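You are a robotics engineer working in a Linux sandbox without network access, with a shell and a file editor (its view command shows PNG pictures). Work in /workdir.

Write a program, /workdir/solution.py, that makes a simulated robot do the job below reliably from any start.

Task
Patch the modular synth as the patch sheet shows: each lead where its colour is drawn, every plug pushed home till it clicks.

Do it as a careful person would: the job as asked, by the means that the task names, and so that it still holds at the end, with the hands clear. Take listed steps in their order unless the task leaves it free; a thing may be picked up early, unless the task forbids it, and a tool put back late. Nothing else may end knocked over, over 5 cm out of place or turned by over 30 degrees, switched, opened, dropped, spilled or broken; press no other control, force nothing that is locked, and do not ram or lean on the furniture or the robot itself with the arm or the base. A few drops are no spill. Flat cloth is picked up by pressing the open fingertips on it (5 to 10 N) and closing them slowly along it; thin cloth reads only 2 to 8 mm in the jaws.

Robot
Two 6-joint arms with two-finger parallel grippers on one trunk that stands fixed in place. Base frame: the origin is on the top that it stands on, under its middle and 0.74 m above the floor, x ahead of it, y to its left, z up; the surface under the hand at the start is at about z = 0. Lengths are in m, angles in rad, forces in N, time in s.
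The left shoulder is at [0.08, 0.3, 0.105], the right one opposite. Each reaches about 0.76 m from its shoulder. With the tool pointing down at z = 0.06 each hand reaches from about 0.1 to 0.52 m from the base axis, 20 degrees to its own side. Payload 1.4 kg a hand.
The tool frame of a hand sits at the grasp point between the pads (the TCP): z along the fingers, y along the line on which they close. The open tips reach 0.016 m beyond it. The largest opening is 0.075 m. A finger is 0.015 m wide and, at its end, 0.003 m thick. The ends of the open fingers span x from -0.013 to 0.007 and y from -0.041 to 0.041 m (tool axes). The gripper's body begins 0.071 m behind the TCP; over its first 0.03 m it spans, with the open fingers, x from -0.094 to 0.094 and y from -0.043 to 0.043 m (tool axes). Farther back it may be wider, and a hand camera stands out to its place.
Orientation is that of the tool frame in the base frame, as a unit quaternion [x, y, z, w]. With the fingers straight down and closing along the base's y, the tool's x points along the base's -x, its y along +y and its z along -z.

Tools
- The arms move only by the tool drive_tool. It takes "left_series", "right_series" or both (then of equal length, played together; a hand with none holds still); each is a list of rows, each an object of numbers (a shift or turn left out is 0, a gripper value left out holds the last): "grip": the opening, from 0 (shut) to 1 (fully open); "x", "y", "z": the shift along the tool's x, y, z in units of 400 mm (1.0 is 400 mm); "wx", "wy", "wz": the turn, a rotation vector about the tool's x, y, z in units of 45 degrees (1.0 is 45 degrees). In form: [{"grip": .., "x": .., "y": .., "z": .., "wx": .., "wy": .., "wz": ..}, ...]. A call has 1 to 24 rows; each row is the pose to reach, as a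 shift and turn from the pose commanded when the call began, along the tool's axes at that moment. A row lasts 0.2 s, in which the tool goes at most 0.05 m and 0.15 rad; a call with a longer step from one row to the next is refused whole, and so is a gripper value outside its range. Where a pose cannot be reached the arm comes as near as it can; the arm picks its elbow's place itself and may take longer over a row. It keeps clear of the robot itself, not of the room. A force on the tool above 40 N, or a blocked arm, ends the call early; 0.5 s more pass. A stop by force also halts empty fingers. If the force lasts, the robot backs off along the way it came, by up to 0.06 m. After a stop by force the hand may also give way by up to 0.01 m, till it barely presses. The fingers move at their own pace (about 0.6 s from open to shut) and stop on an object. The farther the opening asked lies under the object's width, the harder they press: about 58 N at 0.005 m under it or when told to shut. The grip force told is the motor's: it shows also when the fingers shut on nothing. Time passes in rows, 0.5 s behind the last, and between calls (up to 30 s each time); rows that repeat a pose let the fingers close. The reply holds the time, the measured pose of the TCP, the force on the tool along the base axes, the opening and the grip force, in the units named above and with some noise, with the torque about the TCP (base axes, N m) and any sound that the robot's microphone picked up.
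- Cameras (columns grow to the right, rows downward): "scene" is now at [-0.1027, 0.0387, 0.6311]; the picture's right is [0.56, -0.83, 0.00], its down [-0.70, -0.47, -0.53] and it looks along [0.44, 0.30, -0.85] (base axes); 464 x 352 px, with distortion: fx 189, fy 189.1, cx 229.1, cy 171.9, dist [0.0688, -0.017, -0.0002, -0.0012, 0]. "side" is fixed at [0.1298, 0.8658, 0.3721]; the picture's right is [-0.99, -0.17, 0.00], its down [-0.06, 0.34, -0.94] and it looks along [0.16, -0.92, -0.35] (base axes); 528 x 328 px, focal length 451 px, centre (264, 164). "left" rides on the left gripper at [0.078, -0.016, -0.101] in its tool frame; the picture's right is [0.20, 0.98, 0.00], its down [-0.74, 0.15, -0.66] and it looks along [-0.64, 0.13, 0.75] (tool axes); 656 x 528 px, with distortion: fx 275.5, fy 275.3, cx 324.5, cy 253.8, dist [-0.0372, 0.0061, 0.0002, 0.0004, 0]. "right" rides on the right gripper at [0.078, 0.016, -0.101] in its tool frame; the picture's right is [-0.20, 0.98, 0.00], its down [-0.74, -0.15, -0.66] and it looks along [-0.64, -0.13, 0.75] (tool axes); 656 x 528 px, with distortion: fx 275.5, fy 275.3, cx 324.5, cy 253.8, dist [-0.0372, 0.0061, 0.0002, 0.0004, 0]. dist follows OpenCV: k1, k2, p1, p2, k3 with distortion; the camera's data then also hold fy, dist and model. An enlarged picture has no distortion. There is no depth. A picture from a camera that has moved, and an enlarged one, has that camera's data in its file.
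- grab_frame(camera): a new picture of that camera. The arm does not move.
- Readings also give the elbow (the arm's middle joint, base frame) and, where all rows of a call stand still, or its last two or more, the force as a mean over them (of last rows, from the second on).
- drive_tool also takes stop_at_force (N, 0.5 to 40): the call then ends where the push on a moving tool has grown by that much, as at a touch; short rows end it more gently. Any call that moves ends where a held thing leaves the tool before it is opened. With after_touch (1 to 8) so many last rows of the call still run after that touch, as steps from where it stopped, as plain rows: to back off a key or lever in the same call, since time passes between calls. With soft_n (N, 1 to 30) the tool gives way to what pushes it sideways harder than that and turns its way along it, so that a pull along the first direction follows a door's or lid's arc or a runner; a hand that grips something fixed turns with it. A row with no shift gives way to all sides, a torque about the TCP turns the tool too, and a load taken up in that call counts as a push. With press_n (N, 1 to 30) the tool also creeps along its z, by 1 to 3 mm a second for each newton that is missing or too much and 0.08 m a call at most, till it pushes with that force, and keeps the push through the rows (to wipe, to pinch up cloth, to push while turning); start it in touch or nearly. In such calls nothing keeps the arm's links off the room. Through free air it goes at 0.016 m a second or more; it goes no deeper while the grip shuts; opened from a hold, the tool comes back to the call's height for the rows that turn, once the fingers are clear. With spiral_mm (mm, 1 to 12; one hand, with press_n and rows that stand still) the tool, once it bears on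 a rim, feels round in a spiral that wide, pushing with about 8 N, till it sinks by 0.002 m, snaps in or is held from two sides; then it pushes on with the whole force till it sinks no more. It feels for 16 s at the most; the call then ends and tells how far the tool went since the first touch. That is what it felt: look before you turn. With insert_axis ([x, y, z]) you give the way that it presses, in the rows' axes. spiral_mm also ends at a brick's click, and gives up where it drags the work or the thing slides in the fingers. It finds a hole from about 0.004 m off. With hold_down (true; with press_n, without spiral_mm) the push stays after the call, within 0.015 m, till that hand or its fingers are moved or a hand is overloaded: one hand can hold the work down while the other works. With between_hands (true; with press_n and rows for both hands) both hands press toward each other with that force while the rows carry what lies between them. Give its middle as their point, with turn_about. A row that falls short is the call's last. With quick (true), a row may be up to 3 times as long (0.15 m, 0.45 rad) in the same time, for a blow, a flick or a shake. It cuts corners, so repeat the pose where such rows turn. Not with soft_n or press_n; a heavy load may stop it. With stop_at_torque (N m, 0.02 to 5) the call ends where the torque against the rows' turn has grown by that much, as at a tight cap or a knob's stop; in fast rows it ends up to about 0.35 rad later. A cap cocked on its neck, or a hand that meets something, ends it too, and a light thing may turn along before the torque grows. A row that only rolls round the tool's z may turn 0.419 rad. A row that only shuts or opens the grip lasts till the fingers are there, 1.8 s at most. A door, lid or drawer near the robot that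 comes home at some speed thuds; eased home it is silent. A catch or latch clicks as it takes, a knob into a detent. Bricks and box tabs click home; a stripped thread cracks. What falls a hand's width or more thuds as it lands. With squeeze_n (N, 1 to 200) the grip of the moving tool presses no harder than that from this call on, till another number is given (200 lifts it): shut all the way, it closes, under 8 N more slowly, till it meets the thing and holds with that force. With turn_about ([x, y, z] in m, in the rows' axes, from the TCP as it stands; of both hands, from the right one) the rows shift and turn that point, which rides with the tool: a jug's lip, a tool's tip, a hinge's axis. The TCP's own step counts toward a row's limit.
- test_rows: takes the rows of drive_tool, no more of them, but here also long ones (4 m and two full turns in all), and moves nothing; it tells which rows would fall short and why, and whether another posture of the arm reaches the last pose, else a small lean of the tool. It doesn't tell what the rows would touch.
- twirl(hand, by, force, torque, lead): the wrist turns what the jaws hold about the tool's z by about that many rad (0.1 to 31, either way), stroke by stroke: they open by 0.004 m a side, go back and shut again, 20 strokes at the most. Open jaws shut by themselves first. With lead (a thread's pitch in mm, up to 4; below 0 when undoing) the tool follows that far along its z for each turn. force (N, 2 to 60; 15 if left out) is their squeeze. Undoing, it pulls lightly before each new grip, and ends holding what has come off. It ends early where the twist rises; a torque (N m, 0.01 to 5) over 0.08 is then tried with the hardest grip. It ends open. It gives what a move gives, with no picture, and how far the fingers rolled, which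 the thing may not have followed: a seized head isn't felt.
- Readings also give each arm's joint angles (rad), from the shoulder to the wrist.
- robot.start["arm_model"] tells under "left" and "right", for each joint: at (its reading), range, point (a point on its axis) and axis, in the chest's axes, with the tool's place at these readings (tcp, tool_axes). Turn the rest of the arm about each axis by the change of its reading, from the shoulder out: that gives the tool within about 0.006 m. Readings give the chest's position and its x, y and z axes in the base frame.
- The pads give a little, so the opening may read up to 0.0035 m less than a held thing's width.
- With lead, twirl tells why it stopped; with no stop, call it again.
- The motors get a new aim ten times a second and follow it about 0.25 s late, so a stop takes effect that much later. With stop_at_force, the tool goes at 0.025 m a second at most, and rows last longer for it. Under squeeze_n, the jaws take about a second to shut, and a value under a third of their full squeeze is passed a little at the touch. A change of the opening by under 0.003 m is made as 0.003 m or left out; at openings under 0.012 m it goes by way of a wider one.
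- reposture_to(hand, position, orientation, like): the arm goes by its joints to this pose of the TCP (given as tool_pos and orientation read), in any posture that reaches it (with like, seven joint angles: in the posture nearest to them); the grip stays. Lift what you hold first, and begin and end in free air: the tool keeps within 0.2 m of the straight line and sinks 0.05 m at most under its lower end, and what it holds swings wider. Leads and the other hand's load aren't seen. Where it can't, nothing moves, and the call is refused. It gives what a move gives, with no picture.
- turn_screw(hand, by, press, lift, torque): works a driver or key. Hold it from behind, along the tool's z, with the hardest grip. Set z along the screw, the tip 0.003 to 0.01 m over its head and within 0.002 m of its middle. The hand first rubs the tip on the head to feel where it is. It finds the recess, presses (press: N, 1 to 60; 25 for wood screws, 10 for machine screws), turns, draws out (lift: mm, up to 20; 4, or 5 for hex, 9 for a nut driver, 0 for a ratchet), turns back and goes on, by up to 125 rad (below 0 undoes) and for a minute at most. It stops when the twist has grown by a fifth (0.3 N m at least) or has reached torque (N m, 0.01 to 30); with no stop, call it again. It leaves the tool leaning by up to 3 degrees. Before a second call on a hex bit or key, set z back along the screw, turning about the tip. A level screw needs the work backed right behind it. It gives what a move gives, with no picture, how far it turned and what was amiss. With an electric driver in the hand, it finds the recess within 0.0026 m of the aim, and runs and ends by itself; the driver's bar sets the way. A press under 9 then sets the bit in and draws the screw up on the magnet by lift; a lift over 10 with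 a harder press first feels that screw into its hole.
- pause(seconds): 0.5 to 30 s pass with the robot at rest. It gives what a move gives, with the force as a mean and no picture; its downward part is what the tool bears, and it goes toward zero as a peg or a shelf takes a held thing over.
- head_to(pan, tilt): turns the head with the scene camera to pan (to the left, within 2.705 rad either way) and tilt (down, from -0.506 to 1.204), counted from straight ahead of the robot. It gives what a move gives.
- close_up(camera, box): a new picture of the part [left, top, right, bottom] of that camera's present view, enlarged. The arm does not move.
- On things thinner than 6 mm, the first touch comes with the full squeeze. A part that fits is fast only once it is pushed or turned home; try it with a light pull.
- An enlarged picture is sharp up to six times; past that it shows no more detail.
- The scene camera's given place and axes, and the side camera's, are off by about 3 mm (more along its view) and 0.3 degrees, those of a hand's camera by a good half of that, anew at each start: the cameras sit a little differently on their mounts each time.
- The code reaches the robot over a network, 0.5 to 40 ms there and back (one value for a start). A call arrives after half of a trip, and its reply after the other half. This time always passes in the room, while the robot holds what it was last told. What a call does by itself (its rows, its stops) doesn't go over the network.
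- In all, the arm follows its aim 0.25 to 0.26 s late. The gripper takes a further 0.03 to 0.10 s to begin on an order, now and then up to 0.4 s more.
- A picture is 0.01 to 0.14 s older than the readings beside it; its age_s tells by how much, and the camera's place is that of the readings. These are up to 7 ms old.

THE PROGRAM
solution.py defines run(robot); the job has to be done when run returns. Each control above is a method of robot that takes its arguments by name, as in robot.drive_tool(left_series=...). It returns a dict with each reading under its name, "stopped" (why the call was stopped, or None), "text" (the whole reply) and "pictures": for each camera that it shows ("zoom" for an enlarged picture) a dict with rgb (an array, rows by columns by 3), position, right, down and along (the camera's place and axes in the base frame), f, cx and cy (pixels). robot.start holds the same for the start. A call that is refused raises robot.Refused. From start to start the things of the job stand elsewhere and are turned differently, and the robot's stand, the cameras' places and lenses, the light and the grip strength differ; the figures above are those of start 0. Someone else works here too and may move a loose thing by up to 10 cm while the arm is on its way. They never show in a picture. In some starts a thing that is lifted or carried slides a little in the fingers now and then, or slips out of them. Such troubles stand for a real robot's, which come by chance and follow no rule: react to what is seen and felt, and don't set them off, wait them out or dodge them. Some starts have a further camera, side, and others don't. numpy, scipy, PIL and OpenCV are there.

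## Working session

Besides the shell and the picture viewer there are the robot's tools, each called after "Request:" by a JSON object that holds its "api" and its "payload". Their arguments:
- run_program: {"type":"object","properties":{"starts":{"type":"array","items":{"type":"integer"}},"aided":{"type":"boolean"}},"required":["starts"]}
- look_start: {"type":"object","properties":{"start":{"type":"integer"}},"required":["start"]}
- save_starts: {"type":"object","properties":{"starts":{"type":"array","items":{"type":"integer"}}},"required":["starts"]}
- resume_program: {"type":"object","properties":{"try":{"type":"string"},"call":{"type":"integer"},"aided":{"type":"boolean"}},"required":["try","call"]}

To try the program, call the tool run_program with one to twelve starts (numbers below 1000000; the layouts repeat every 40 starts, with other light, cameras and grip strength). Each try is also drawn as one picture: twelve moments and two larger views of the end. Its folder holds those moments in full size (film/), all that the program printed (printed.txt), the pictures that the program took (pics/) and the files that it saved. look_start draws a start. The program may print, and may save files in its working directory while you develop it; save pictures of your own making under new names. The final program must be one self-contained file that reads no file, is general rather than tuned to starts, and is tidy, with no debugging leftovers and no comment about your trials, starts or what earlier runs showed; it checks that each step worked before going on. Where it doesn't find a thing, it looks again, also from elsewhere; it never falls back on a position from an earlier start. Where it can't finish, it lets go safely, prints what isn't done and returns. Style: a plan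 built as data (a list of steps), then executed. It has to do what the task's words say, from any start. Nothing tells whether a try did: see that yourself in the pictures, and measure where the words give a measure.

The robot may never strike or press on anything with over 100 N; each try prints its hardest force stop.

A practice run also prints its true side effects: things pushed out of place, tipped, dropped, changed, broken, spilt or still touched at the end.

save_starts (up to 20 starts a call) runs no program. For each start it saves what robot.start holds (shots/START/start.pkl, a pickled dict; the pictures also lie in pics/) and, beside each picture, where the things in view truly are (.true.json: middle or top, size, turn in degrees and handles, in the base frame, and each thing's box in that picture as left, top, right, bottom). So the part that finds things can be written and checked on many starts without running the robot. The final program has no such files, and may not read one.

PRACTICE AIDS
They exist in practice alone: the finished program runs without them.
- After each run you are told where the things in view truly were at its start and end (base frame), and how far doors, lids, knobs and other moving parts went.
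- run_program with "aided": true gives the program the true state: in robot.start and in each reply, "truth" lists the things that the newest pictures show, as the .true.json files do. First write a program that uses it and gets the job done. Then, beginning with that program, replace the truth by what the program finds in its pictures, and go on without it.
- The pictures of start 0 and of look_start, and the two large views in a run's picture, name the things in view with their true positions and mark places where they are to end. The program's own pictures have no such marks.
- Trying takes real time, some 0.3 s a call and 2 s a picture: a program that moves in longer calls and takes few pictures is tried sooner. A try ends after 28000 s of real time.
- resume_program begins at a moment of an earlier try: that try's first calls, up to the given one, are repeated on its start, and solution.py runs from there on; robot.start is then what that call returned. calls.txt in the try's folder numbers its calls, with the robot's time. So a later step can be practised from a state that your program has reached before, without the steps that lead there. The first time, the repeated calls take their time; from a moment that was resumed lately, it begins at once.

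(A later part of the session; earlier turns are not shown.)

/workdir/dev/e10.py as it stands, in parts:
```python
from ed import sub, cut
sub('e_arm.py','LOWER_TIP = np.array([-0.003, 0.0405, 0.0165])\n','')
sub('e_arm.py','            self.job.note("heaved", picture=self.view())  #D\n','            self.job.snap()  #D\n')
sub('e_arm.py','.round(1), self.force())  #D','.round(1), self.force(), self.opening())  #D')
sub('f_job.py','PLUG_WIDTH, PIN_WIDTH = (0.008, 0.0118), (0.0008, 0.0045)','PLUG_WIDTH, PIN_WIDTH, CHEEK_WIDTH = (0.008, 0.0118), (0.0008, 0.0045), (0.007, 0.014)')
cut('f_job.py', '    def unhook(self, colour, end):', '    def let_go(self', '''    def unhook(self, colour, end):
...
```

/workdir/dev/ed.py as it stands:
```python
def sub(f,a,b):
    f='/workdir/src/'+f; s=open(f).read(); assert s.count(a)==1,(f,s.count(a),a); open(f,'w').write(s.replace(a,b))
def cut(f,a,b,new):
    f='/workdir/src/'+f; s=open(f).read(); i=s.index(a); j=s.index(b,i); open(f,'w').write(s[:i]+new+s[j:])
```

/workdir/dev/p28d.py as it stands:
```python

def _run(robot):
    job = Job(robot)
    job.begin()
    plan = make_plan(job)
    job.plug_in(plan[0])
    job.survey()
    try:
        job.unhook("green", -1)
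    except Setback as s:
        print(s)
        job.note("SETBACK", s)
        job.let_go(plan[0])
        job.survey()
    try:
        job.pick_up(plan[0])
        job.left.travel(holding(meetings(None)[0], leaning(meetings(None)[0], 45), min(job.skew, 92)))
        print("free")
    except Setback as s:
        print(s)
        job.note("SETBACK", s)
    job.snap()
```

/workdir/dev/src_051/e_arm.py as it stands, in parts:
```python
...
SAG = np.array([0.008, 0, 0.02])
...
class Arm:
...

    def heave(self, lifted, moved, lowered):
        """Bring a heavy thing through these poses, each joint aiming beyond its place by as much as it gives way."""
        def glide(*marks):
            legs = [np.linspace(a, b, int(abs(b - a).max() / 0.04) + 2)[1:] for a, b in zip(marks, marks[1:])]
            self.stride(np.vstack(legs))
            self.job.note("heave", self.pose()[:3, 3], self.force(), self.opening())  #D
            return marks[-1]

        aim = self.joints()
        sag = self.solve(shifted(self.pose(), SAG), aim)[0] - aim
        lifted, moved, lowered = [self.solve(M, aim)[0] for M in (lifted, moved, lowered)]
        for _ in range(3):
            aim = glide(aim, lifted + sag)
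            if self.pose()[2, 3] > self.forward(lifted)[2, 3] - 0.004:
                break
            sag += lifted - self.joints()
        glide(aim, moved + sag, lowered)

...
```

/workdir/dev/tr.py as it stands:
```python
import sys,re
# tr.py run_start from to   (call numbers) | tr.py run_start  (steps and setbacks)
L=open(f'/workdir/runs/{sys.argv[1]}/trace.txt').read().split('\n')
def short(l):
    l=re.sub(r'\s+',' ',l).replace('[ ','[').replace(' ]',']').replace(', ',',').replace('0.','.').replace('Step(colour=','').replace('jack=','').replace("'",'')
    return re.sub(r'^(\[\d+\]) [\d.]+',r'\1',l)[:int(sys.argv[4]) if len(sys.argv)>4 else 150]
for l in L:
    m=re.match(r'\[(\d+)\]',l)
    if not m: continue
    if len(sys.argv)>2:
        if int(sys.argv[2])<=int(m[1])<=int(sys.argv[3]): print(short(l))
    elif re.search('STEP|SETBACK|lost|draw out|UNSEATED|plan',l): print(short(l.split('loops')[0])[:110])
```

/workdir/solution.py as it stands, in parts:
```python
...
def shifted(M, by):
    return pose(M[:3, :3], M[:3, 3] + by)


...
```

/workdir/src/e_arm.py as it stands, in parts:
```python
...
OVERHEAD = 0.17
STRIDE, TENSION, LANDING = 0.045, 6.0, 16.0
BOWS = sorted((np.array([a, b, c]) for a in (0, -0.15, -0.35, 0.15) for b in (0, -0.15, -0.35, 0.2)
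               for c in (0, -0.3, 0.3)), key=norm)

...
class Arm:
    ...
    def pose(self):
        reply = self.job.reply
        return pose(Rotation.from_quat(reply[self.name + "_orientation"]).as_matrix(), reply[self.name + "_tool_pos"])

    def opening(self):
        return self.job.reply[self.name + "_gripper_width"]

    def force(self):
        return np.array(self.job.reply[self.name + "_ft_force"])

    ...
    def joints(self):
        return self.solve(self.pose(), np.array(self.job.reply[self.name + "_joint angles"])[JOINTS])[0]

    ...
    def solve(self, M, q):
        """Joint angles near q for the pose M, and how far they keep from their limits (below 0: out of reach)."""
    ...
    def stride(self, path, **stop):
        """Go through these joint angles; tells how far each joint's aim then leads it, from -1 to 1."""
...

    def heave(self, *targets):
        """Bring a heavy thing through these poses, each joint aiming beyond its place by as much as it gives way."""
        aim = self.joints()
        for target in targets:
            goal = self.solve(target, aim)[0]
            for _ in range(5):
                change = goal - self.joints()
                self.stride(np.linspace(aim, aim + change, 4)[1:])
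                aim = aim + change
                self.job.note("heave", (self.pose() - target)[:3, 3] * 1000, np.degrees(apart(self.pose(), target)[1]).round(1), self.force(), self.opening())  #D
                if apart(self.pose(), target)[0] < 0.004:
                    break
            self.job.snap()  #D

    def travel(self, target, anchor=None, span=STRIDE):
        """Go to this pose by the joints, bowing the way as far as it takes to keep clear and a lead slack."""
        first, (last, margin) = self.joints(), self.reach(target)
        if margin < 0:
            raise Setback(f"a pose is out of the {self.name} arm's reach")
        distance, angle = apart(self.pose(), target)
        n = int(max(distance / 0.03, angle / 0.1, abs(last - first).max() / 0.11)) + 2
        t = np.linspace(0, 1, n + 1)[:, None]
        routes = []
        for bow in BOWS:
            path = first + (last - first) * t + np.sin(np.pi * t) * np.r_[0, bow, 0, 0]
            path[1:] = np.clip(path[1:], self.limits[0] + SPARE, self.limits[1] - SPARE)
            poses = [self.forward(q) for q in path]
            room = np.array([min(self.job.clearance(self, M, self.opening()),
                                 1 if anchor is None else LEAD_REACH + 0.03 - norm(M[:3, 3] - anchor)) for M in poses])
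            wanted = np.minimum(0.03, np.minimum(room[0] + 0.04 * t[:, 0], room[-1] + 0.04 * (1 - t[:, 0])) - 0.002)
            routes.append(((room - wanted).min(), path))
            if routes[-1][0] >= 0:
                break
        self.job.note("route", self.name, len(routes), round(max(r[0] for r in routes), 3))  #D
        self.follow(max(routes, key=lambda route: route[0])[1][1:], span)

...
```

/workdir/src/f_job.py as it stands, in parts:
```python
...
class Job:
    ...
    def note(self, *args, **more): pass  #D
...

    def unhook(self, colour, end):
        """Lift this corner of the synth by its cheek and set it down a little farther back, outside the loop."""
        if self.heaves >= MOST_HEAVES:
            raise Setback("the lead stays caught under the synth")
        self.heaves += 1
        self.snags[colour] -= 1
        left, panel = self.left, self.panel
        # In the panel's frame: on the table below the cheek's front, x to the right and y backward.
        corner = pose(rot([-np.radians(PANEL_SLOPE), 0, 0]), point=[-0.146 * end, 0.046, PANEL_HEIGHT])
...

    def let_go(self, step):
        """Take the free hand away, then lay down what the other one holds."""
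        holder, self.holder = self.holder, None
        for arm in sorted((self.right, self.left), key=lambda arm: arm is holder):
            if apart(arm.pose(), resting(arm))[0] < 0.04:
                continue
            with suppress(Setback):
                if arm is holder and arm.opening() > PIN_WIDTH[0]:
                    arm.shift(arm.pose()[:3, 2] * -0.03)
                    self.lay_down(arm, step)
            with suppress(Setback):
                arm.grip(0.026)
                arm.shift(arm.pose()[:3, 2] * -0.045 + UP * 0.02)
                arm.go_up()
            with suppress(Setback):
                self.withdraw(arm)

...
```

Request:
{"api": "run_program", "payload": {"starts": [28,68,108]}}

```text
start 28: the program ran to its end; ended at 104 s after 109 calls; force stops 0; side effects: modular green lead b is still touched; picture: runs/053_start28/film.png
truly, at the start (base frame, m): yellow synth lead middle [0.273, 0.423, 0.003]; yellow patch plug middle [0.238, 0.324, 0.006], turned 152.0 degrees; yellow patch plug middle [0.276, 0.318, 0.006], turned 32.0 degrees; red synth lead middle [0.19, -0.037, 0.003]; red patch plug middle [0.2, 0.068, 0.006], turned 153.0 degrees; red patch plug middle [0.237, 0.058, 0.006], turned 7.0 degrees; blue synth lead middle [0.266, -0.034, 0.003]; blue patch plug middle [0.301, 0.065, 0.006], turned -15.0 degrees; blue patch plug middle [0.334, 0.047, 0.006], turned 35.0 degrees; green synth lead middle [0.365, 0.288, 0.002]; green patch plug middle [0.295, 0.209, 0.006], turned -23.0 degrees; green patch plug middle [0.327, 0.189, 0.006], turned 105.0 degrees; sequencer knob middle [0.454, 0.316, 0.103], turned to 135.0 degrees (shut 0.0, open 270.0); oscillator knob middle [0.453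, 0.26, 0.103], turned to 0.0 degrees (shut 0.0, open 270.0); filter knob middle [0.452, 0.204, 0.103], turned to 270.0 degrees (shut 0.0, open 270.0); modular synth middle [0.449, 0.204, 0.063], turned -91.0 degrees
truly, at the end (base frame, m): yellow synth lead middle [0.273, 0.423, 0.003]; yellow patch plug middle [0.238, 0.324, 0.006], turned 152.0 degrees; yellow patch plug middle [0.276, 0.318, 0.006], turned 32.0 degrees; red synth lead middle [0.19, -0.037, 0.003]; red patch plug middle [0.2, 0.068, 0.006], turned 153.0 degrees; red patch plug middle [0.237, 0.058, 0.006], turned 7.0 degrees; blue synth lead middle [0.266, -0.034, 0.003]; blue patch plug middle [0.301, 0.065, 0.006], turned -15.0 degrees; blue patch plug middle [0.334, 0.047, 0.006], turned 35.0 degrees; green synth lead middle [0.362, 0.291, 0.005]; green patch plug middle [0.296, 0.213, 0.006], turned -3.0 degrees; green patch plug middle [0.316, 0.196, 0.009], turned -93.0 degrees; modular synth middle [0.45, 0.205, 0.063], turned -91.0 degrees; filter knob middle [0.454, 0.205, 0.103], turned to 270.0 degrees (shut 0.0, open 270.0); wobbler knob middle [0.453, 0.149, 0.103], turned to 135.0 degrees (shut 0.0, open 270.0); oscillator knob middle [0.455, 0.261, 0.103], turned to 0.0 degrees (shut 0.0, open 270.0)
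truly, parts that move: sequencer knob turns from 0 (shut) to 270 (open) degrees: 135 at the start, 135 to 135 on the way, 135 at the end; oscillator knob turns from 0 (shut) to 270 (open) degrees: 0 at the start, 0 to 0 on the way, 0 at the end; filter knob turns from 0 (shut) to 270 (open) degrees: 270 at the start, 270 to 270 on the way, 270 at the end; wobbler knob turns from 0 (shut) to 270 (open) degrees: 135 at the start, 135 to 135 on the way, 135 at the end
green into filter out: something holds the left hand back
the left arm was stopped: stopped in row 4 (left hand): the arm was blocked; the commanded pose is now the measured one
something holds the left hand back

start 68: the program ran to its end; ended at 102 s after 107 calls; force stops 0; side effects: modular green lead a is still touched; picture: runs/053_start68/film.png
truly, at the start (base frame, m): yellow synth lead middle [0.273, 0.423, 0.003]; yellow patch plug middle [0.238, 0.324, 0.006], turned 152.0 degrees; yellow patch plug middle [0.276, 0.318, 0.006], turned 32.0 degrees; red synth lead middle [0.19, -0.037, 0.003]; red patch plug middle [0.2, 0.068, 0.006], turned 153.0 degrees; red patch plug middle [0.237, 0.058, 0.006], turned 7.0 degrees; blue synth lead middle [0.266, -0.034, 0.003]; blue patch plug middle [0.301, 0.065, 0.006], turned -15.0 degrees; blue patch plug middle [0.334, 0.047, 0.006], turned 35.0 degrees; green synth lead middle [0.365, 0.288, 0.002]; green patch plug middle [0.295, 0.209, 0.006], turned -23.0 degrees; green patch plug middle [0.327, 0.189, 0.006], turned 105.0 degrees; sequencer knob middle [0.454, 0.316, 0.103], turned to 135.0 degrees (shut 0.0, open 270.0); oscillator knob middle [0.453, 0.26, 0.103], turned to 0.0 degrees (shut 0.0, open 270.0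); filter knob middle [0.452, 0.204, 0.103], turned to 270.0 degrees (shut 0.0, open 270.0); modular synth middle [0.449, 0.204, 0.063], turned -91.0 degrees
truly, at the end (base frame, m): yellow synth lead middle [0.273, 0.423, 0.003]; yellow patch plug middle [0.238, 0.324, 0.006], turned 152.0 degrees; yellow patch plug middle [0.276, 0.318, 0.006], turned 32.0 degrees; red synth lead middle [0.19, -0.037, 0.003]; red patch plug middle [0.2, 0.068, 0.006], turned 153.0 degrees; red patch plug middle [0.237, 0.058, 0.006], turned 7.0 degrees; blue synth lead middle [0.266, -0.034, 0.003]; blue patch plug middle [0.301, 0.065, 0.006], turned -15.0 degrees; blue patch plug middle [0.334, 0.047, 0.006], turned 35.0 degrees; green synth lead middle [0.361, 0.275, 0.012]; green patch plug middle [0.279, 0.194, 0.031], turned -105.0 degrees; green patch plug middle [0.328, 0.188, 0.006], turned -31.0 degrees; modular synth middle [0.445, 0.202, 0.063], turned -89.0 degrees; filter knob middle [0.449, 0.202, 0.103], turned to 270.0 degrees (shut 0.0, open 270.0); wobbler knob middle [0.45, 0.146, 0.103], turned to 135.0 degrees (shut 0.0, open 270.0); oscillator knob middle [0.448, 0.258, 0.103], turned to 0.0 degrees (shut 0.0, open 270.0)
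truly, parts that move: sequencer knob turns from 0 (shut) to 270 (open) degrees: 135 at the start, 135 to 135 on the way, 135 at the end; oscillator knob turns from 0 (shut) to 270 (open) degrees: 0 at the start, 0 to 0 on the way, 0 at the end; filter knob turns from 0 (shut) to 270 (open) degrees: 270 at the start, 270 to 270 on the way, 270 at the end; wobbler knob turns from 0 (shut) to 270 (open) degrees: 135 at the start, 135 to 135 on the way, 135 at the end
green into filter out: something holds the left hand back
the left arm was stopped: stopped in row 4 (left hand): the arm was blocked; the commanded pose is now the measured one
something holds the left hand back

start 108: the program ran to its end; ended at 105 s after 111 calls; force stops 1, the hardest at 43 N; side effects: modular green lead a is still touched; picture: runs/053_start108/film.png
truly, at the start (base frame, m): yellow synth lead middle [0.273, 0.423, 0.003]; yellow patch plug middle [0.238, 0.324, 0.006], turned 152.0 degrees; yellow patch plug middle [0.276, 0.318, 0.006], turned 32.0 degrees; red synth lead middle [0.19, -0.037, 0.003]; red patch plug middle [0.2, 0.068, 0.006], turned 153.0 degrees; red patch plug middle [0.237, 0.058, 0.006], turned 7.0 degrees; blue synth lead middle [0.266, -0.034, 0.003]; blue patch plug middle [0.301, 0.065, 0.006], turned -15.0 degrees; blue patch plug middle [0.334, 0.047, 0.006], turned 35.0 degrees; green synth lead middle [0.365, 0.288, 0.002]; green patch plug middle [0.295, 0.209, 0.006], turned -23.0 degrees; green patch plug middle [0.327, 0.189, 0.006], turned 105.0 degrees; sequencer knob middle [0.454, 0.316, 0.103], turned to 135.0 degrees (shut 0.0, open 270.0); oscillator knob middle [0.453, 0.26, 0.103], turned to 0.0 degrees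 (shut 0.0, open 270.0); filter knob middle [0.452, 0.204, 0.103], turned to 270.0 degrees (shut 0.0, open 270.0); modular synth middle [0.449, 0.204, 0.063], turned -91.0 degrees
truly, at the end (base frame, m): yellow synth lead middle [0.273, 0.423, 0.003]; yellow patch plug middle [0.238, 0.324, 0.006], turned 152.0 degrees; yellow patch plug middle [0.276, 0.318, 0.006], turned 32.0 degrees; red synth lead middle [0.19, -0.037, 0.003]; red patch plug middle [0.2, 0.068, 0.006], turned 153.0 degrees; red patch plug middle [0.237, 0.058, 0.006], turned 7.0 degrees; blue synth lead middle [0.266, -0.034, 0.003]; blue patch plug middle [0.301, 0.065, 0.006], turned -15.0 degrees; blue patch plug middle [0.334, 0.047, 0.006], turned 35.0 degrees; green synth lead middle [0.352, 0.272, 0.018]; green patch plug middle [0.269, 0.188, 0.061], turned -68.0 degrees; green patch plug middle [0.327, 0.187, 0.006], turned -32.0 degrees; filter knob middle [0.443, 0.2, 0.103], turned to 270.0 degrees (shut 0.0, open 270.0); modular synth middle [0.439, 0.199, 0.063], turned -87.0 degrees; oscillator knob middle [0.44, 0.255, 0.103], turned to 0.0 degrees (shut 0.0, open 270.0); wobbler knob middle [0.446, 0.144, 0.103], turned to 135.0 degrees (shut 0.0, open 270.0)
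truly, parts that move: sequencer knob turns from 0 (shut) to 270 (open) degrees: 135 at the start, 135 to 135 on the way, 135 at the end; oscillator knob turns from 0 (shut) to 270 (open) degrees: 0 at the start, 0 to 0 on the way, 0 at the end; filter knob turns from 0 (shut) to 270 (open) degrees: 270 at the start, 270 to 270 on the way, 270 at the end; wobbler knob turns from 0 (shut) to 270 (open) degrees: 135 at the start, 135 to 135 on the way, 135 at the end
green into filter out: something holds the left hand back
the left arm was stopped: stopped in row 4 (left hand): the force on the tool passed its limit at 43 N (the readings are from after the stop); the commanded pose is now the measured one
something holds the left hand back
```

```bash
cd /workdir/dev; for s in 28 68 108; do echo == $s; python3 tr.py 053_start$s 50 95 140 | sed -n '/UNHOOK/,/SETBACK/p' | grep -v "panel \.\|route\|watch" | head -18; done
```

```text
== 28
[54] UNHOOK .04110284667878707 .003277109420314221 .302911652257404
[55] grip left .022 .022
[59] left [.326 .344 .171] err [.1,-2.6,1.1] F [1.8,.5,1.3] w .022
[62] left [.324 .344 .046] err [-1.7,-2.6,-5.0] F [-.6,.6,1.5] w .022
[64] left [.346 .342 .029] err [-1.7,.6,-.9] F [-1.8,.2,.5] w .022
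[66] left [.362 .343 .034] err [3.4,.7,3.4] F [-1.3,-.3,-.1] w .022
[68] <010> tip [-.8 -8.1 25.6]
[69] touched left stopped in row 4 (left hand): the force on the tool changed by as much as was asked; the c
[69] left [.368 .344 .03] err [-8.5,1.9,.2] F [-3.9,.2,5.0] w .022 stopped in row 4 (left hand): the force on the tool changed by as much as
[70] grip left 0 .0118
[71] <011> tip [-2.2 -2.9 21.7]
[72] heave [-7.1 -1.8 -12.4] 1.7 [4.7 .2 -8.7] .0118
[73] heave [-1.7 -2.1 -11.4] 3.5 [4.7 -1.6 -9.7] .0118
[74] heave [-9.7 -2.9 -1.6] 3.2 [3.7 -1.1 -11.5] .0118
[75] heave [-9.7 -2.2 -1.] 3.1 [2.6 -.8 -13.8] .0118
[76] heave [-9.3 -2.7 -9.6] 2.9 [2.8 -.7 -14.4] .0118
[77] <012> snap
[78] SETBACK the left arm was stopped: stopped in row 4 (left hand): the arm was blocked; the commanded pose is now the measured one
== 68
[51] UNHOOK .045 .003277109420314221 .2767470877116116
[52] grip left .022 .022
[56] left [.318 .337 .171] err [-.4,-.3,1.2] F [.5,.3,1.9] w .022
[59] left [.318 .337 .05] err [-.8,-.2,-1.1] F [-.9,.8,1.2] w .022
[61] left [.336 .337 .03] err [1.4,.9,.6] F [.1,1.5,2.4] w .022
[63] left [.342 .335 .03] err [-1.9,-1.8,.2] F [-1.4,1.3,-.1] w .022
[65] <010> tip [1.6 -13.5 22.2]
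[66] left [.353 .337 .021] err [-8.9,-.6,-8.1] F [-4.6,-.5,-.3] w .022
[67] grip left 0 .0119
[68] <011> tip [-.9 -3. 13.3]
[69] heave [-9.4 -3.5 -12.5] 3.0 [4.6 .7 -2.3] .0119
[70] heave [-8.7 -1.9 -11.8] 2.8 [5.3 -3.3 -5.2] .0119
[71] heave [-8.4 -1.9 -11.3] 2.6 [4.8 -3.5 -8.2] .0119
[72] heave [-9.4 -1.9 -1.5] 2.8 [4.2 -4.1 -1.4] .0119
[73] heave [-1.1 -2. -9.4] 2.8 [4.5 -5.2 -16.5] .0119
[74] <012> snap
[75] SETBACK the left arm was stopped: stopped in row 4 (left hand): the arm was blocked; the commanded pose is now the measured one
== 108
[54] UNHOOK .045 .003277109420314221 .23922508600638626
[55] grip left .022 .0221
[59] left [.304 .327 .168] err [-1.2,-1.8,-2.2] F [.2,1.9,.9] w .0221
[62] left [.305 .33 .048] err [-.4,1.0,-3.8] F [.0,-.7,.5] w .0221
[64] left [.323 .327 .036] err [1.8,-.9,2.2] F [-.5,.7,1.4] w .0221
[66] left [.335 .328 .037] err [3.0,.1,3.4] F [-2.0,.2,-.3] w .0221
[68] <010> tip [.4 -9. 25.1]
[69] touched left stopped in row 5 (left hand): the force on the tool changed by as much as was asked; the c
[69] left [.345 .33 .034] err [-5.1,-.5,-.0] F [-4.3,-.6,4.0] w .0223 stopped in row 5 (left hand): the force on the tool changed by as much
[70] grip left 0 .0118
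[71] <011> tip [-1.8 .7 21.7]
[72] heave [-8.9 -2.9 -12.1] 2.7 [5.2 -.7 -9.] .0118
[73] heave [-8.5 -1.3 -11.3] 2.4 [2.5 -.9 -1.4] .0118
[74] heave [-9.3 -2.4 -1.8] 2.7 [2.5 -1.4 -12.4] .0118
[75] heave [-1.1 -2.4 -1.1] 3.1 [2.6 -2.6 -16.1] .0118
[76] heave [-9.5 -3.3 -9.3] 2.9 [2.2 -.9 -15.4] .0118
[77] <012> snap
[78] heave [7.2 8.5 25.8] 4.5 [-7.3 -3.1 -1.9] .0118
```

```bash
cd /workdir/dev; for d in ../runs/04[78]_start* ../runs/051_start{28,68,108}; do echo "== $(basename $d)"; grep -h -A14 "on cheek" $d/trace.txt | grep "heave\|SETBACK\|on cheek" | sed -e 's/SETBACK.*in row/slip row/' -e 's/(left hand).*//' -e 's/ \+/ /g' | cut -c1-70 | awk '{$1="";printf "%s |",$0} END{print ""}'; grep -h -B3 "on cheek" $d/trace.txt | grep "  left \[" | sed -e 's/ \+/ /g' | cut -c1-50 | tr '\n' ';'; echo; done
```

```text
== 047_start68
 60.6 <010> on cheek | 62.6 heave [ 3. -2. 6.] [ 0. 2. -11. 9. 0. 0.] [ -3. 2.5 -14.6] 0 | 63.9 heave [ 2. -1. 6.] [ 1. -4. -5. 2. -1. -0.] [ 3.5 1.9 -12.5] | 65.0 heave [ 2. 1. -2.] [ 1. -8. -3. -1. -1. -0.] [ 3.6 3.9 -11.2 | 65.0 <011> heaved | 67.2 heave [ 14. -2. -10.] [ 1. -8. -3. -1. -1. -0.] [ -5.1 3.4 - | 68.4 slip row 3 |
[63] 59.5 left [0.393 0.342 0.076] err [-4.8, 1.5,;
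== 048_start108
 63.9 <010> on cheek | 65.7 heave [0.377 0.329 0.094] [ -3.8 1.2 -15. ] 0.0118 | 68.4 heave [0.417 0.347 0.079] [1.4 0.7 3.6] 0.0118 |
[66] 62.8 left [0.378 0.334 0.078] err [-5.9, -1.4;
== 048_start148
 65.7 <010> on cheek | 67.4 heave [0.406 0.343 0.088] [ -4.5 1.5 -15.3] 0.0118 | 68.8 heave [0.407 0.342 0.089] [ 3.9 4.4 -11.6] 0.0118 | 69.7 heave [0.408 0.34 0.096] [ 0.4 3.5 -14.4] 0.0118 | 72.1 slip row 10 |
[68] 64.6 left [0.409 0.347 0.075] err [-7.3, -1.4;
== 048_start28
 64.8 <010> on cheek | 66.5 heave [0.413 0.345 0.088] [ -3.4 0.9 -14.9] 0.0118 | 67.6 heave [0.413 0.344 0.087] [ 4.1 4.4 -11.6] 0.0118 | 68.5 heave [0.414 0.342 0.095] [ -0.3 3.8 -14.6] 0.0118 | 70.5 slip row 7 |
[67] 63.6 left [0.415 0.347 0.076] err [-6.5, 0.0,;
== 051_start28
 102.8 <017> on cheek | 104.5 heave [0.405 0.341 0.092] [ -2.3 2.6 -14.7] 0.0118 | 105.6 heave [0.402 0.341 0.086] [ 5.1 3.3 -12.3] 0.0118 | 106.6 heave [0.403 0.338 0.099] [ -0.8 2.7 -13.2] 0.0118 | 108.2 slip row 3 | 173.2 <027> on cheek | 174.9 heave [0.38 0.332 0.092] [ -3.5 0.5 -15.7] 0.0118 | 177.6 heave [0.417 0.348 0.078] [0.7 1.5 6.2] 0.0118 | 243.4 <036> on cheek | 245.2 heave [0.416 0.344 0.089] [ -3.2 2.2 -15.5] 0.0118 | 246.5 heave [0.416 0.343 0.09 ] [ 4.7 3. -11.7] 0.0118 | 247.4 heave [0.417 0.34 0.101] [ 1.6 3. -13.1] 0.0118 | 249.2 slip row 5 | 308.7 <046> on cheek | 310.6 heave [0.4 0.336 0.091] [ -3.4 2. -14.7] 0.0118 | 311.9 heave [0.399 0.336 0.09 ] [ 3.4 3.6 -12.2] 0.0118 | 312.8 heave [0.4 0.334 0.099] [ -0.1 2.7 -14.6] 0.0118 | 314.4 slip row 4 |
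[105] 101.7 left [0.406 0.344 0.077] err [-4.9, 0.;[175] 172.1 left [0.382 0.336 0.076] err [-5.6, -0;[243] 242.3 left [0.417 0.347 0.077] err [-4.9, 1.;[312] 307.6 left [0.401 0.338 0.078] err [-6.2, -1;
== 051_start68
 101.4 <017> on cheek | 103.2 heave [0.367 0.326 0.09 ] [ -2.7 0.7 -14.9] 0.0117 | 104.3 heave [0.368 0.325 0.091] [ 3.6 2.4 -12.8] 0.0117 | 105.2 heave [0.369 0.322 0.102] [ 3.1 1.3 -11.9] 0.0117 | 107.8 heave [0.403 0.345 0.077] [-2.2 0.5 6.5] 0.0119 |
[107] 100.3 left [0.368 0.33 0.076] err [-4.9, -1.;
== 051_start108
 134.7 <022> on cheek | 136.5 heave [0.357 0.318 0.094] [ -3.7 2.1 -15.1] 0.0118 | 139.4 slip row 11 |
[143] 133.6 left [0.357 0.324 0.078] err [-4.7, -0;
```

```bash
cd /workdir/dev; cat > e11.py <<'EOF'
from ed import sub, cut
old=open('/workdir/dev/src_051/f_job.py').read()
cut('f_job.py', '    def unhook(self, colour, end):', '    def let_go(self', old[old.index('    def unhook(self, colour, end):'):old.index('    def let_go(self')])
sub('e_arm.py','STRIDE, TENSION, LANDING = 0.045, 6.0, 16.0\n','STRIDE, TENSION, LANDING = 0.045, 6.0, 16.0\nSAG = np.array([0.008, 0, 0.027])\n')
cut('e_arm.py', '    def heave(self', '    def travel(self', '''    def heave(self, lifted, moved, lowered):
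        """Bring a heavy thing through these poses in one go, aiming higher by as much as the arm gives way."""
        now = self.joints()
        marks = [now] + [self.solve(M, now)[0] for M in (shifted(lifted, SAG), shifted(moved, SAG), lowered)]
        legs = [np.linspace(a, b, int(abs(b - a).max() / 0.04) + 2)[1:] for a, b in zip(marks, marks[1:])]
        self.stride(legs[0])
        self.job.note("heave", self.pose()[:3, 3], self.force(), self.opening())  #D
        self.stride(np.vstack(legs[1:]))
        self.job.note("heave", self.pose()[:3, 3], self.force(), self.opening())  #D

''')
EOF
python3 e11.py; python3 build.py dev; cat p28d.py >> ../solution.py; cd ..; python3 -c "import solution"; rm -f trace.txt
```

```text
(no output)
```

Request:
{"api": "run_program", "payload": {"starts": [28,68,108,148]}}

```text
start 28: the program ran to its end; ended at 112 s after 107 calls; force stops 0; side effects: modular sequencer knob was changed; modular green lead a is still touched; picture: runs/054_start28/film.png
truly, at the start (base frame, m): yellow synth lead middle [0.273, 0.423, 0.003]; yellow patch plug middle [0.238, 0.324, 0.006], turned 152.0 degrees; yellow patch plug middle [0.276, 0.318, 0.006], turned 32.0 degrees; red synth lead middle [0.19, -0.037, 0.003]; red patch plug middle [0.2, 0.068, 0.006], turned 153.0 degrees; red patch plug middle [0.237, 0.058, 0.006], turned 7.0 degrees; blue synth lead middle [0.266, -0.034, 0.003]; blue patch plug middle [0.301, 0.065, 0.006], turned -15.0 degrees; blue patch plug middle [0.334, 0.047, 0.006], turned 35.0 degrees; green synth lead middle [0.365, 0.288, 0.002]; green patch plug middle [0.295, 0.209, 0.006], turned -23.0 degrees; green patch plug middle [0.327, 0.189, 0.006], turned 105.0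 degrees; sequencer knob middle [0.454, 0.316, 0.103], turned to 135.0 degrees (shut 0.0, open 270.0); oscillator knob middle [0.453, 0.26, 0.103], turned to 0.0 degrees (shut 0.0, open 270.0); filter knob middle [0.452, 0.204, 0.103], turned to 270.0 degrees (shut 0.0, open 270.0); modular synth middle [0.449, 0.204, 0.063], turned -91.0 degrees
truly, at the end (base frame, m): yellow synth lead middle [0.273, 0.423, 0.003]; yellow patch plug middle [0.238, 0.324, 0.006], turned 152.0 degrees; yellow patch plug middle [0.276, 0.318, 0.006], turned 32.0 degrees; red synth lead middle [0.19, -0.037, 0.003]; red patch plug middle [0.2, 0.068, 0.006], turned 153.0 degrees; red patch plug middle [0.237, 0.058, 0.006], turned 7.0 degrees; blue synth lead middle [0.266, -0.034, 0.003]; blue patch plug middle [0.301, 0.065, 0.006], turned -15.0 degrees; blue patch plug middle [0.334, 0.047, 0.006], turned 35.0 degrees; green synth lead middle [0.341, 0.186, 0.122]; green patch plug middle [0.291, 0.075, 0.193], turned 156.0 degrees; green patch plug middle [0.318, 0.163, 0.009], turned -57.0 degrees; output knob middle [0.453, 0.095, 0.103], turned to 0.0 degrees (shut 0.0, open 270.0); white piano key middle [0.309, -0.264, 0.008], turned -91.0 degrees; white piano key middle [0.309, -0.213, 0.008], turned -90.0 degrees; white piano key middle [0.308, -0.162, 0.008], turned -90.0 degrees
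truly, parts that move: sequencer knob turns from 0 (shut) to 270 (open) degrees: 135 at the start, 135 to 165.1 on the way, 159.4 at the end; oscillator knob turns from 0 (shut) to 270 (open) degrees: 0 at the start, 0 to 0 on the way, 0 at the end; filter knob turns from 0 (shut) to 270 (open) degrees: 270 at the start, 270 to 270 on the way, 270 at the end; wobbler knob turns from 0 (shut) to 270 (open) degrees: 135 at the start, 135 to 135 on the way, 135 at the end; output knob turns from 0 (shut) to 270 (open) degrees: 0 at the start, 0 to 0 on the way, 0 at the end
green into filter out: something holds the left hand back
the left arm was stopped: stopped in row 11 (left hand): the held thing left the tool; the commanded pose is now the measured one
free

start 68: the program ran to its end; ended at 104 s after 103 calls; force stops 0; side effects: modular green lead b is still touched; picture: runs/054_start68/film.png
truly, at the start (base frame, m): yellow synth lead middle [0.273, 0.423, 0.003]; yellow patch plug middle [0.238, 0.324, 0.006], turned 152.0 degrees; yellow patch plug middle [0.276, 0.318, 0.006], turned 32.0 degrees; red synth lead middle [0.19, -0.037, 0.003]; red patch plug middle [0.2, 0.068, 0.006], turned 153.0 degrees; red patch plug middle [0.237, 0.058, 0.006], turned 7.0 degrees; blue synth lead middle [0.266, -0.034, 0.003]; blue patch plug middle [0.301, 0.065, 0.006], turned -15.0 degrees; blue patch plug middle [0.334, 0.047, 0.006], turned 35.0 degrees; green synth lead middle [0.365, 0.288, 0.002]; green patch plug middle [0.295, 0.209, 0.006], turned -23.0 degrees; green patch plug middle [0.327, 0.189, 0.006], turned 105.0 degrees; sequencer knob middle [0.454, 0.316, 0.103], turned to 135.0 degrees (shut 0.0, open 270.0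); oscillator knob middle [0.453, 0.26, 0.103], turned to 0.0 degrees (shut 0.0, open 270.0); filter knob middle [0.452, 0.204, 0.103], turned to 270.0 degrees (shut 0.0, open 270.0); modular synth middle [0.449, 0.204, 0.063], turned -91.0 degrees
truly, at the end (base frame, m): yellow synth lead middle [0.273, 0.423, 0.003]; yellow patch plug middle [0.238, 0.324, 0.006], turned 152.0 degrees; yellow patch plug middle [0.276, 0.318, 0.006], turned 32.0 degrees; red synth lead middle [0.19, -0.037, 0.003]; red patch plug middle [0.2, 0.068, 0.006], turned 153.0 degrees; red patch plug middle [0.237, 0.058, 0.006], turned 7.0 degrees; blue synth lead middle [0.266, -0.034, 0.003]; blue patch plug middle [0.301, 0.065, 0.006], turned -15.0 degrees; blue patch plug middle [0.334, 0.047, 0.006], turned 35.0 degrees; green synth lead middle [0.353, 0.151, 0.103]; green patch plug middle [0.264, 0.184, 0.006], turned 95.0 degrees; green patch plug middle [0.292, 0.08, 0.192], turned 153.0 degrees; white piano key middle [0.309, -0.264, 0.008], turned -91.0 degrees; white piano key middle [0.309, -0.213, 0.008], turned -90.0 degrees; output knob middle [0.452, 0.094, 0.103], turned to 0.0 degrees (shut 0.0, open 270.0); white piano key middle [0.308, -0.162, 0.008], turned -90.0 degrees
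truly, parts that move: sequencer knob turns from 0 (shut) to 270 (open) degrees: 135 at the start, 135 to 135 on the way, 135 at the end; oscillator knob turns from 0 (shut) to 270 (open) degrees: 0 at the start, 0 to 0 on the way, 0 at the end; filter knob turns from 0 (shut) to 270 (open) degrees: 270 at the start, 270 to 270 on the way, 270 at the end; wobbler knob turns from 0 (shut) to 270 (open) degrees: 135 at the start, 135 to 135 on the way, 135 at the end; output knob turns from 0 (shut) to 270 (open) degrees: 0 at the start, 0 to 0 on the way, 0 at the end
green into filter out: something holds the left hand back
free

start 108: the program ran to its end; ended at 103 s after 104 calls; force stops 0; side effects: modular green lead a is still touched; picture: runs/054_start108/film.png
truly, at the start (base frame, m): yellow synth lead middle [0.273, 0.423, 0.003]; yellow patch plug middle [0.238, 0.324, 0.006], turned 152.0 degrees; yellow patch plug middle [0.276, 0.318, 0.006], turned 32.0 degrees; red synth lead middle [0.19, -0.037, 0.003]; red patch plug middle [0.2, 0.068, 0.006], turned 153.0 degrees; red patch plug middle [0.237, 0.058, 0.006], turned 7.0 degrees; blue synth lead middle [0.266, -0.034, 0.003]; blue patch plug middle [0.301, 0.065, 0.006], turned -15.0 degrees; blue patch plug middle [0.334, 0.047, 0.006], turned 35.0 degrees; green synth lead middle [0.365, 0.288, 0.002]; green patch plug middle [0.295, 0.209, 0.006], turned -23.0 degrees; green patch plug middle [0.327, 0.189, 0.006], turned 105.0 degrees; sequencer knob middle [0.454, 0.316, 0.103], turned to 135.0 degrees (shut 0.0, open 270.0); oscillator knob middle [0.453, 0.26, 0.103], turned to 0.0 degrees (shut 0.0, open 270.0); filter knob middle [0.452, 0.204, 0.103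], turned to 270.0 degrees (shut 0.0, open 270.0); modular synth middle [0.449, 0.204, 0.063], turned -91.0 degrees
truly, at the end (base frame, m): yellow synth lead middle [0.273, 0.423, 0.003]; yellow patch plug middle [0.238, 0.324, 0.006], turned 152.0 degrees; yellow patch plug middle [0.276, 0.318, 0.006], turned 32.0 degrees; red synth lead middle [0.19, -0.037, 0.003]; red patch plug middle [0.2, 0.068, 0.006], turned 153.0 degrees; red patch plug middle [0.237, 0.058, 0.006], turned 7.0 degrees; blue synth lead middle [0.266, -0.034, 0.003]; blue patch plug middle [0.301, 0.065, 0.006], turned -15.0 degrees; blue patch plug middle [0.334, 0.047, 0.006], turned 35.0 degrees; green synth lead middle [0.352, 0.186, 0.118]; green patch plug middle [0.294, 0.075, 0.194], turned 155.0 degrees; green patch plug middle [0.333, 0.156, 0.009], turned -53.0 degrees; white piano key middle [0.309, -0.264, 0.008], turned -91.0 degrees; white piano key middle [0.309, -0.213, 0.008], turned -90.0 degrees; output knob middle [0.453, 0.096, 0.103], turned to 0.0 degrees (shut 0.0, open 270.0); white piano key middle [0.308, -0.162, 0.008], turned -90.0 degrees
truly, parts that move: sequencer knob turns from 0 (shut) to 270 (open) degrees: 135 at the start, 135 to 135.3 on the way, 135.3 at the end; oscillator knob turns from 0 (shut) to 270 (open) degrees: 0 at the start, 0 to 0 on the way, 0 at the end; filter knob turns from 0 (shut) to 270 (open) degrees: 270 at the start, 270 to 270 on the way, 270 at the end; wobbler knob turns from 0 (shut) to 270 (open) degrees: 135 at the start, 135 to 135 on the way, 135 at the end; output knob turns from 0 (shut) to 270 (open) degrees: 0 at the start, 0 to 0 on the way, 0 at the end
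green into filter out: something holds the left hand back
free

start 148: the program ran to its end; ended at 101 s after 96 calls; force stops 0; side effects: modular green lead a is still touched; modular green lead b is still touched; picture: runs/054_start148/film.png
truly, at the start (base frame, m): yellow synth lead middle [0.273, 0.423, 0.003]; yellow patch plug middle [0.238, 0.324, 0.006], turned 152.0 degrees; yellow patch plug middle [0.276, 0.318, 0.006], turned 32.0 degrees; red synth lead middle [0.19, -0.037, 0.003]; red patch plug middle [0.2, 0.068, 0.006], turned 153.0 degrees; red patch plug middle [0.237, 0.058, 0.006], turned 7.0 degrees; blue synth lead middle [0.266, -0.034, 0.003]; blue patch plug middle [0.301, 0.065, 0.006], turned -15.0 degrees; blue patch plug middle [0.334, 0.047, 0.006], turned 35.0 degrees; green synth lead middle [0.365, 0.288, 0.002]; green patch plug middle [0.295, 0.209, 0.006], turned -23.0 degrees; green patch plug middle [0.327, 0.189, 0.006], turned 105.0 degrees; sequencer knob middle [0.454, 0.316, 0.103], turned to 135.0 degrees (shut 0.0, open 270.0); oscillator knob middle [0.453, 0.26, 0.103], turned to 0.0 degrees (shut 0.0, open 270.0); filter knob middle [0.452, 0.204, 0.103], turned to 270.0 degrees (shut 0.0, open 270.0); modular synth middle [0.449, 0.204, 0.063], turned -91.0 degrees
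truly, at the end (base frame, m): yellow synth lead middle [0.273, 0.423, 0.003]; yellow patch plug middle [0.238, 0.324, 0.006], turned 152.0 degrees; yellow patch plug middle [0.276, 0.318, 0.006], turned 32.0 degrees; red synth lead middle [0.19, -0.037, 0.003]; red patch plug middle [0.2, 0.068, 0.006], turned 153.0 degrees; red patch plug middle [0.237, 0.058, 0.006], turned 7.0 degrees; blue synth lead middle [0.266, -0.034, 0.003]; blue patch plug middle [0.301, 0.065, 0.006], turned -15.0 degrees; blue patch plug middle [0.334, 0.047, 0.006], turned 35.0 degrees; green synth lead middle [0.354, 0.29, 0.005]; green patch plug middle [0.295, 0.209, 0.006], turned 156.0 degrees; green patch plug middle [0.303, 0.198, 0.006], turned -23.0 degrees; modular synth middle [0.462, 0.207, 0.063], turned -96.0 degrees; filter knob middle [0.465, 0.207, 0.103], turned to 270.0 degrees (shut 0.0, open 270.0); wobbler knob middle [0.459, 0.152, 0.103], turned to 135.0 degrees (shut 0.0, open 270.0); white piano key middle [0.309, -0.264, 0.008], turned -91.0 degrees
truly, parts that move: sequencer knob turns from 0 (shut) to 270 (open) degrees: 135 at the start, 135 to 135.3 on the way, 135.3 at the end; oscillator knob turns from 0 (shut) to 270 (open) degrees: 0 at the start, 0 to 0 on the way, 0 at the end; filter knob turns from 0 (shut) to 270 (open) degrees: 270 at the start, 270 to 270 on the way, 270 at the end; wobbler knob turns from 0 (shut) to 270 (open) degrees: 135 at the start, 135 to 135 on the way, 135 at the end
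green into filter out: something holds the left hand back
the left hand's opening reads 21.7 mm: it has no proper hold
```

```bash
cd /workdir/dev; for d in ../runs/054_start*; do echo "== $(basename $d)"; grep -h "panel at" $d/trace.txt | sed -e 's/.*panel at//' | tr '\n' ' '; echo; grep -h -B3 -A9 "on cheek" $d/trace.txt | grep -v "panel \|route\|snap\|synth" | sed -e 's/SETBACK.*in row/slip row/' -e 's/(left hand).*//' -e 's/ \+/ /g' | cut -c1-100; done; grep -h -A4 "in row 11" ../runs/051_start108/trace.txt | cut -c1-120
```

```text
== 054_start108
 [0.432 0.204 0.075] -0.8  [0.432 0.204 0.075] -0.8  [0.431 0.204 0.075] -0.3  [0.446 0.209 0.075] -6.8 
[66] 63.2 left [0.415 0.347 0.077] err [-4.8, 0.4, 4.6] F [-5.8, 1.1, 2.1] w 0.0221
[67] 64.4 grip left 0 0.0118
[68] 64.4 <010> on cheek
[69] 66.3 heave [0.414 0.343 0.094] [ -4.3 1.2 -15.1] 0.0118
[70] 69.4 heave [0.446 0.355 0.078] [2.4 1. 3. ] 0.0118
[71] 70.5 grip left 0.022 0.0216
[73] 72.8 left [0.417 0.358 0.111] err [4.6, 0.9, -4.2] F [2.6, -1.4, 1.0] w 0.0216
[75] 74.8 left [0.415 0.356 0.174] err [-2.0, -1.8, 4.1] F [-2.4, 0.5, -1.3] w 0.0216
[79] 80.1 left [0.298 0.448 0.204] err [-1.8, -1.9, 3.7] F [0.9, 0.4, 2.0] w 0.0216
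== 054_start148
 [0.435 0.204 0.075] -0.7  [0.435 0.204 0.075] -0.6  [0.432 0.202 0.075] 0.8  [0.448 0.208 0.075] -6.2 
[66] 65.0 left [0.409 0.348 0.076] err [-7.2, 0.0, 9.6] F [-6.1, -0.6, 4.4] w 0.0223
[67] 66.2 grip left 0 0.0118
[68] 66.2 <010> on cheek
[69] 68.1 heave [0.408 0.341 0.096] [ -4.3 1.4 -15.4] 0.0118
[70] 71.5 heave [0.443 0.355 0.077] [3.3 2.1 3.7] 0.0118
[71] 72.6 grip left 0.022 0.0217
[73] 74.8 left [0.409 0.357 0.112] err [-0.8, -0.4, -1.8] F [3.3, 0.7, 0.1] w 0.0217
[75] 76.9 left [0.41 0.357 0.172] err [1.3, 0.6, 2.5] F [-1.6, -0.6, -1.4] w 0.0217
[79] 82.2 left [0.298 0.449 0.204] err [-1.5, -0.9, 4.0] F [1.2, 0.1, 2.3] w 0.0217
== 054_start28
 [0.43  0.207 0.075] -0.5  [0.43  0.207 0.075] -0.4  [0.425 0.204 0.075] 1.8  [0.441 0.211 0.075] -5.3 
[67] 65.7 left [0.405 0.344 0.076] err [-5.8, 0.7, 6.9] F [-6.6, -0.3, 3.4] w 0.022
[68] 66.8 grip left 0 0.0118
[69] 66.8 <010> on cheek
[70] 68.7 heave [0.404 0.34 0.095] [ -3.4 0.5 -14.9] 0.0118
[71] 71.9 slip row 11 
[72] 77.6 grip left 0.026 0.0081
[73] 79.0 left [0.448 0.331 0.112] err [-0.8, -10.0, -14.8] F [-1.6, -1.8, -12.6] w 0.0149
[81] 87.0 left [0.297 0.449 0.199] err [-3.1, -1.3, -0.6] F [0.8, -0.3, 0.7] w 0.026
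== 054_start68
 [0.434 0.204 0.075] -0.9  [0.434 0.204 0.075] -0.9  [0.423 0.198 0.075] 3.8  [0.442 0.206 0.075] -4.3 
[63] 61.8 left [0.392 0.341 0.076] err [-4.7, 1.8, 7.4] F [-5.0, 0.7, 3.9] w 0.022
[64] 63.0 grip left 0 0.0117
[65] 63.0 <010> on cheek
[66] 64.9 heave [0.389 0.334 0.098] [ -3.5 0.8 -15.9] 0.0117
[67] 68.2 heave [0.434 0.352 0.078] [1.4 1.4 3.9] 0.0117
[68] 69.4 grip left 0.022 0.0216
[70] 71.6 left [0.399 0.35 0.111] err [-1.9, -0.6, -3.6] F [3.4, 0.3, 1.1] w 0.0218
[72] 73.7 left [0.398 0.351 0.173] err [-0.8, 0.1, 3.0] F [-3.8, -0.6, -2.6] w 0.0218
[76] 78.9 left [0.301 0.449 0.206] err [1.3, -1.3, 6.5] F [1.8, 0.7, 2.1] w 0.0218
[147] 139.4  SETBACK green filter out the left arm was stopped: stopped in row 11 (left hand): the held thing left the t
[148] 139.4 <023> snap
[149] 145.1  grip left 0.026 0.008
[151] 147.6     left [0.396 0.33  0.148] err [1.0, 1.2, -2.6] F [-0.9, -0.1, -1.4] w 0.026 stops so far: 1, the hardest 
[152] 148.7     left [0.395 0.33  0.174] err [-0.2, 0.2, 4.5] F [-3.0, -0.4, -2.9] w 0.026 stops so far: 1, the hardest 
```

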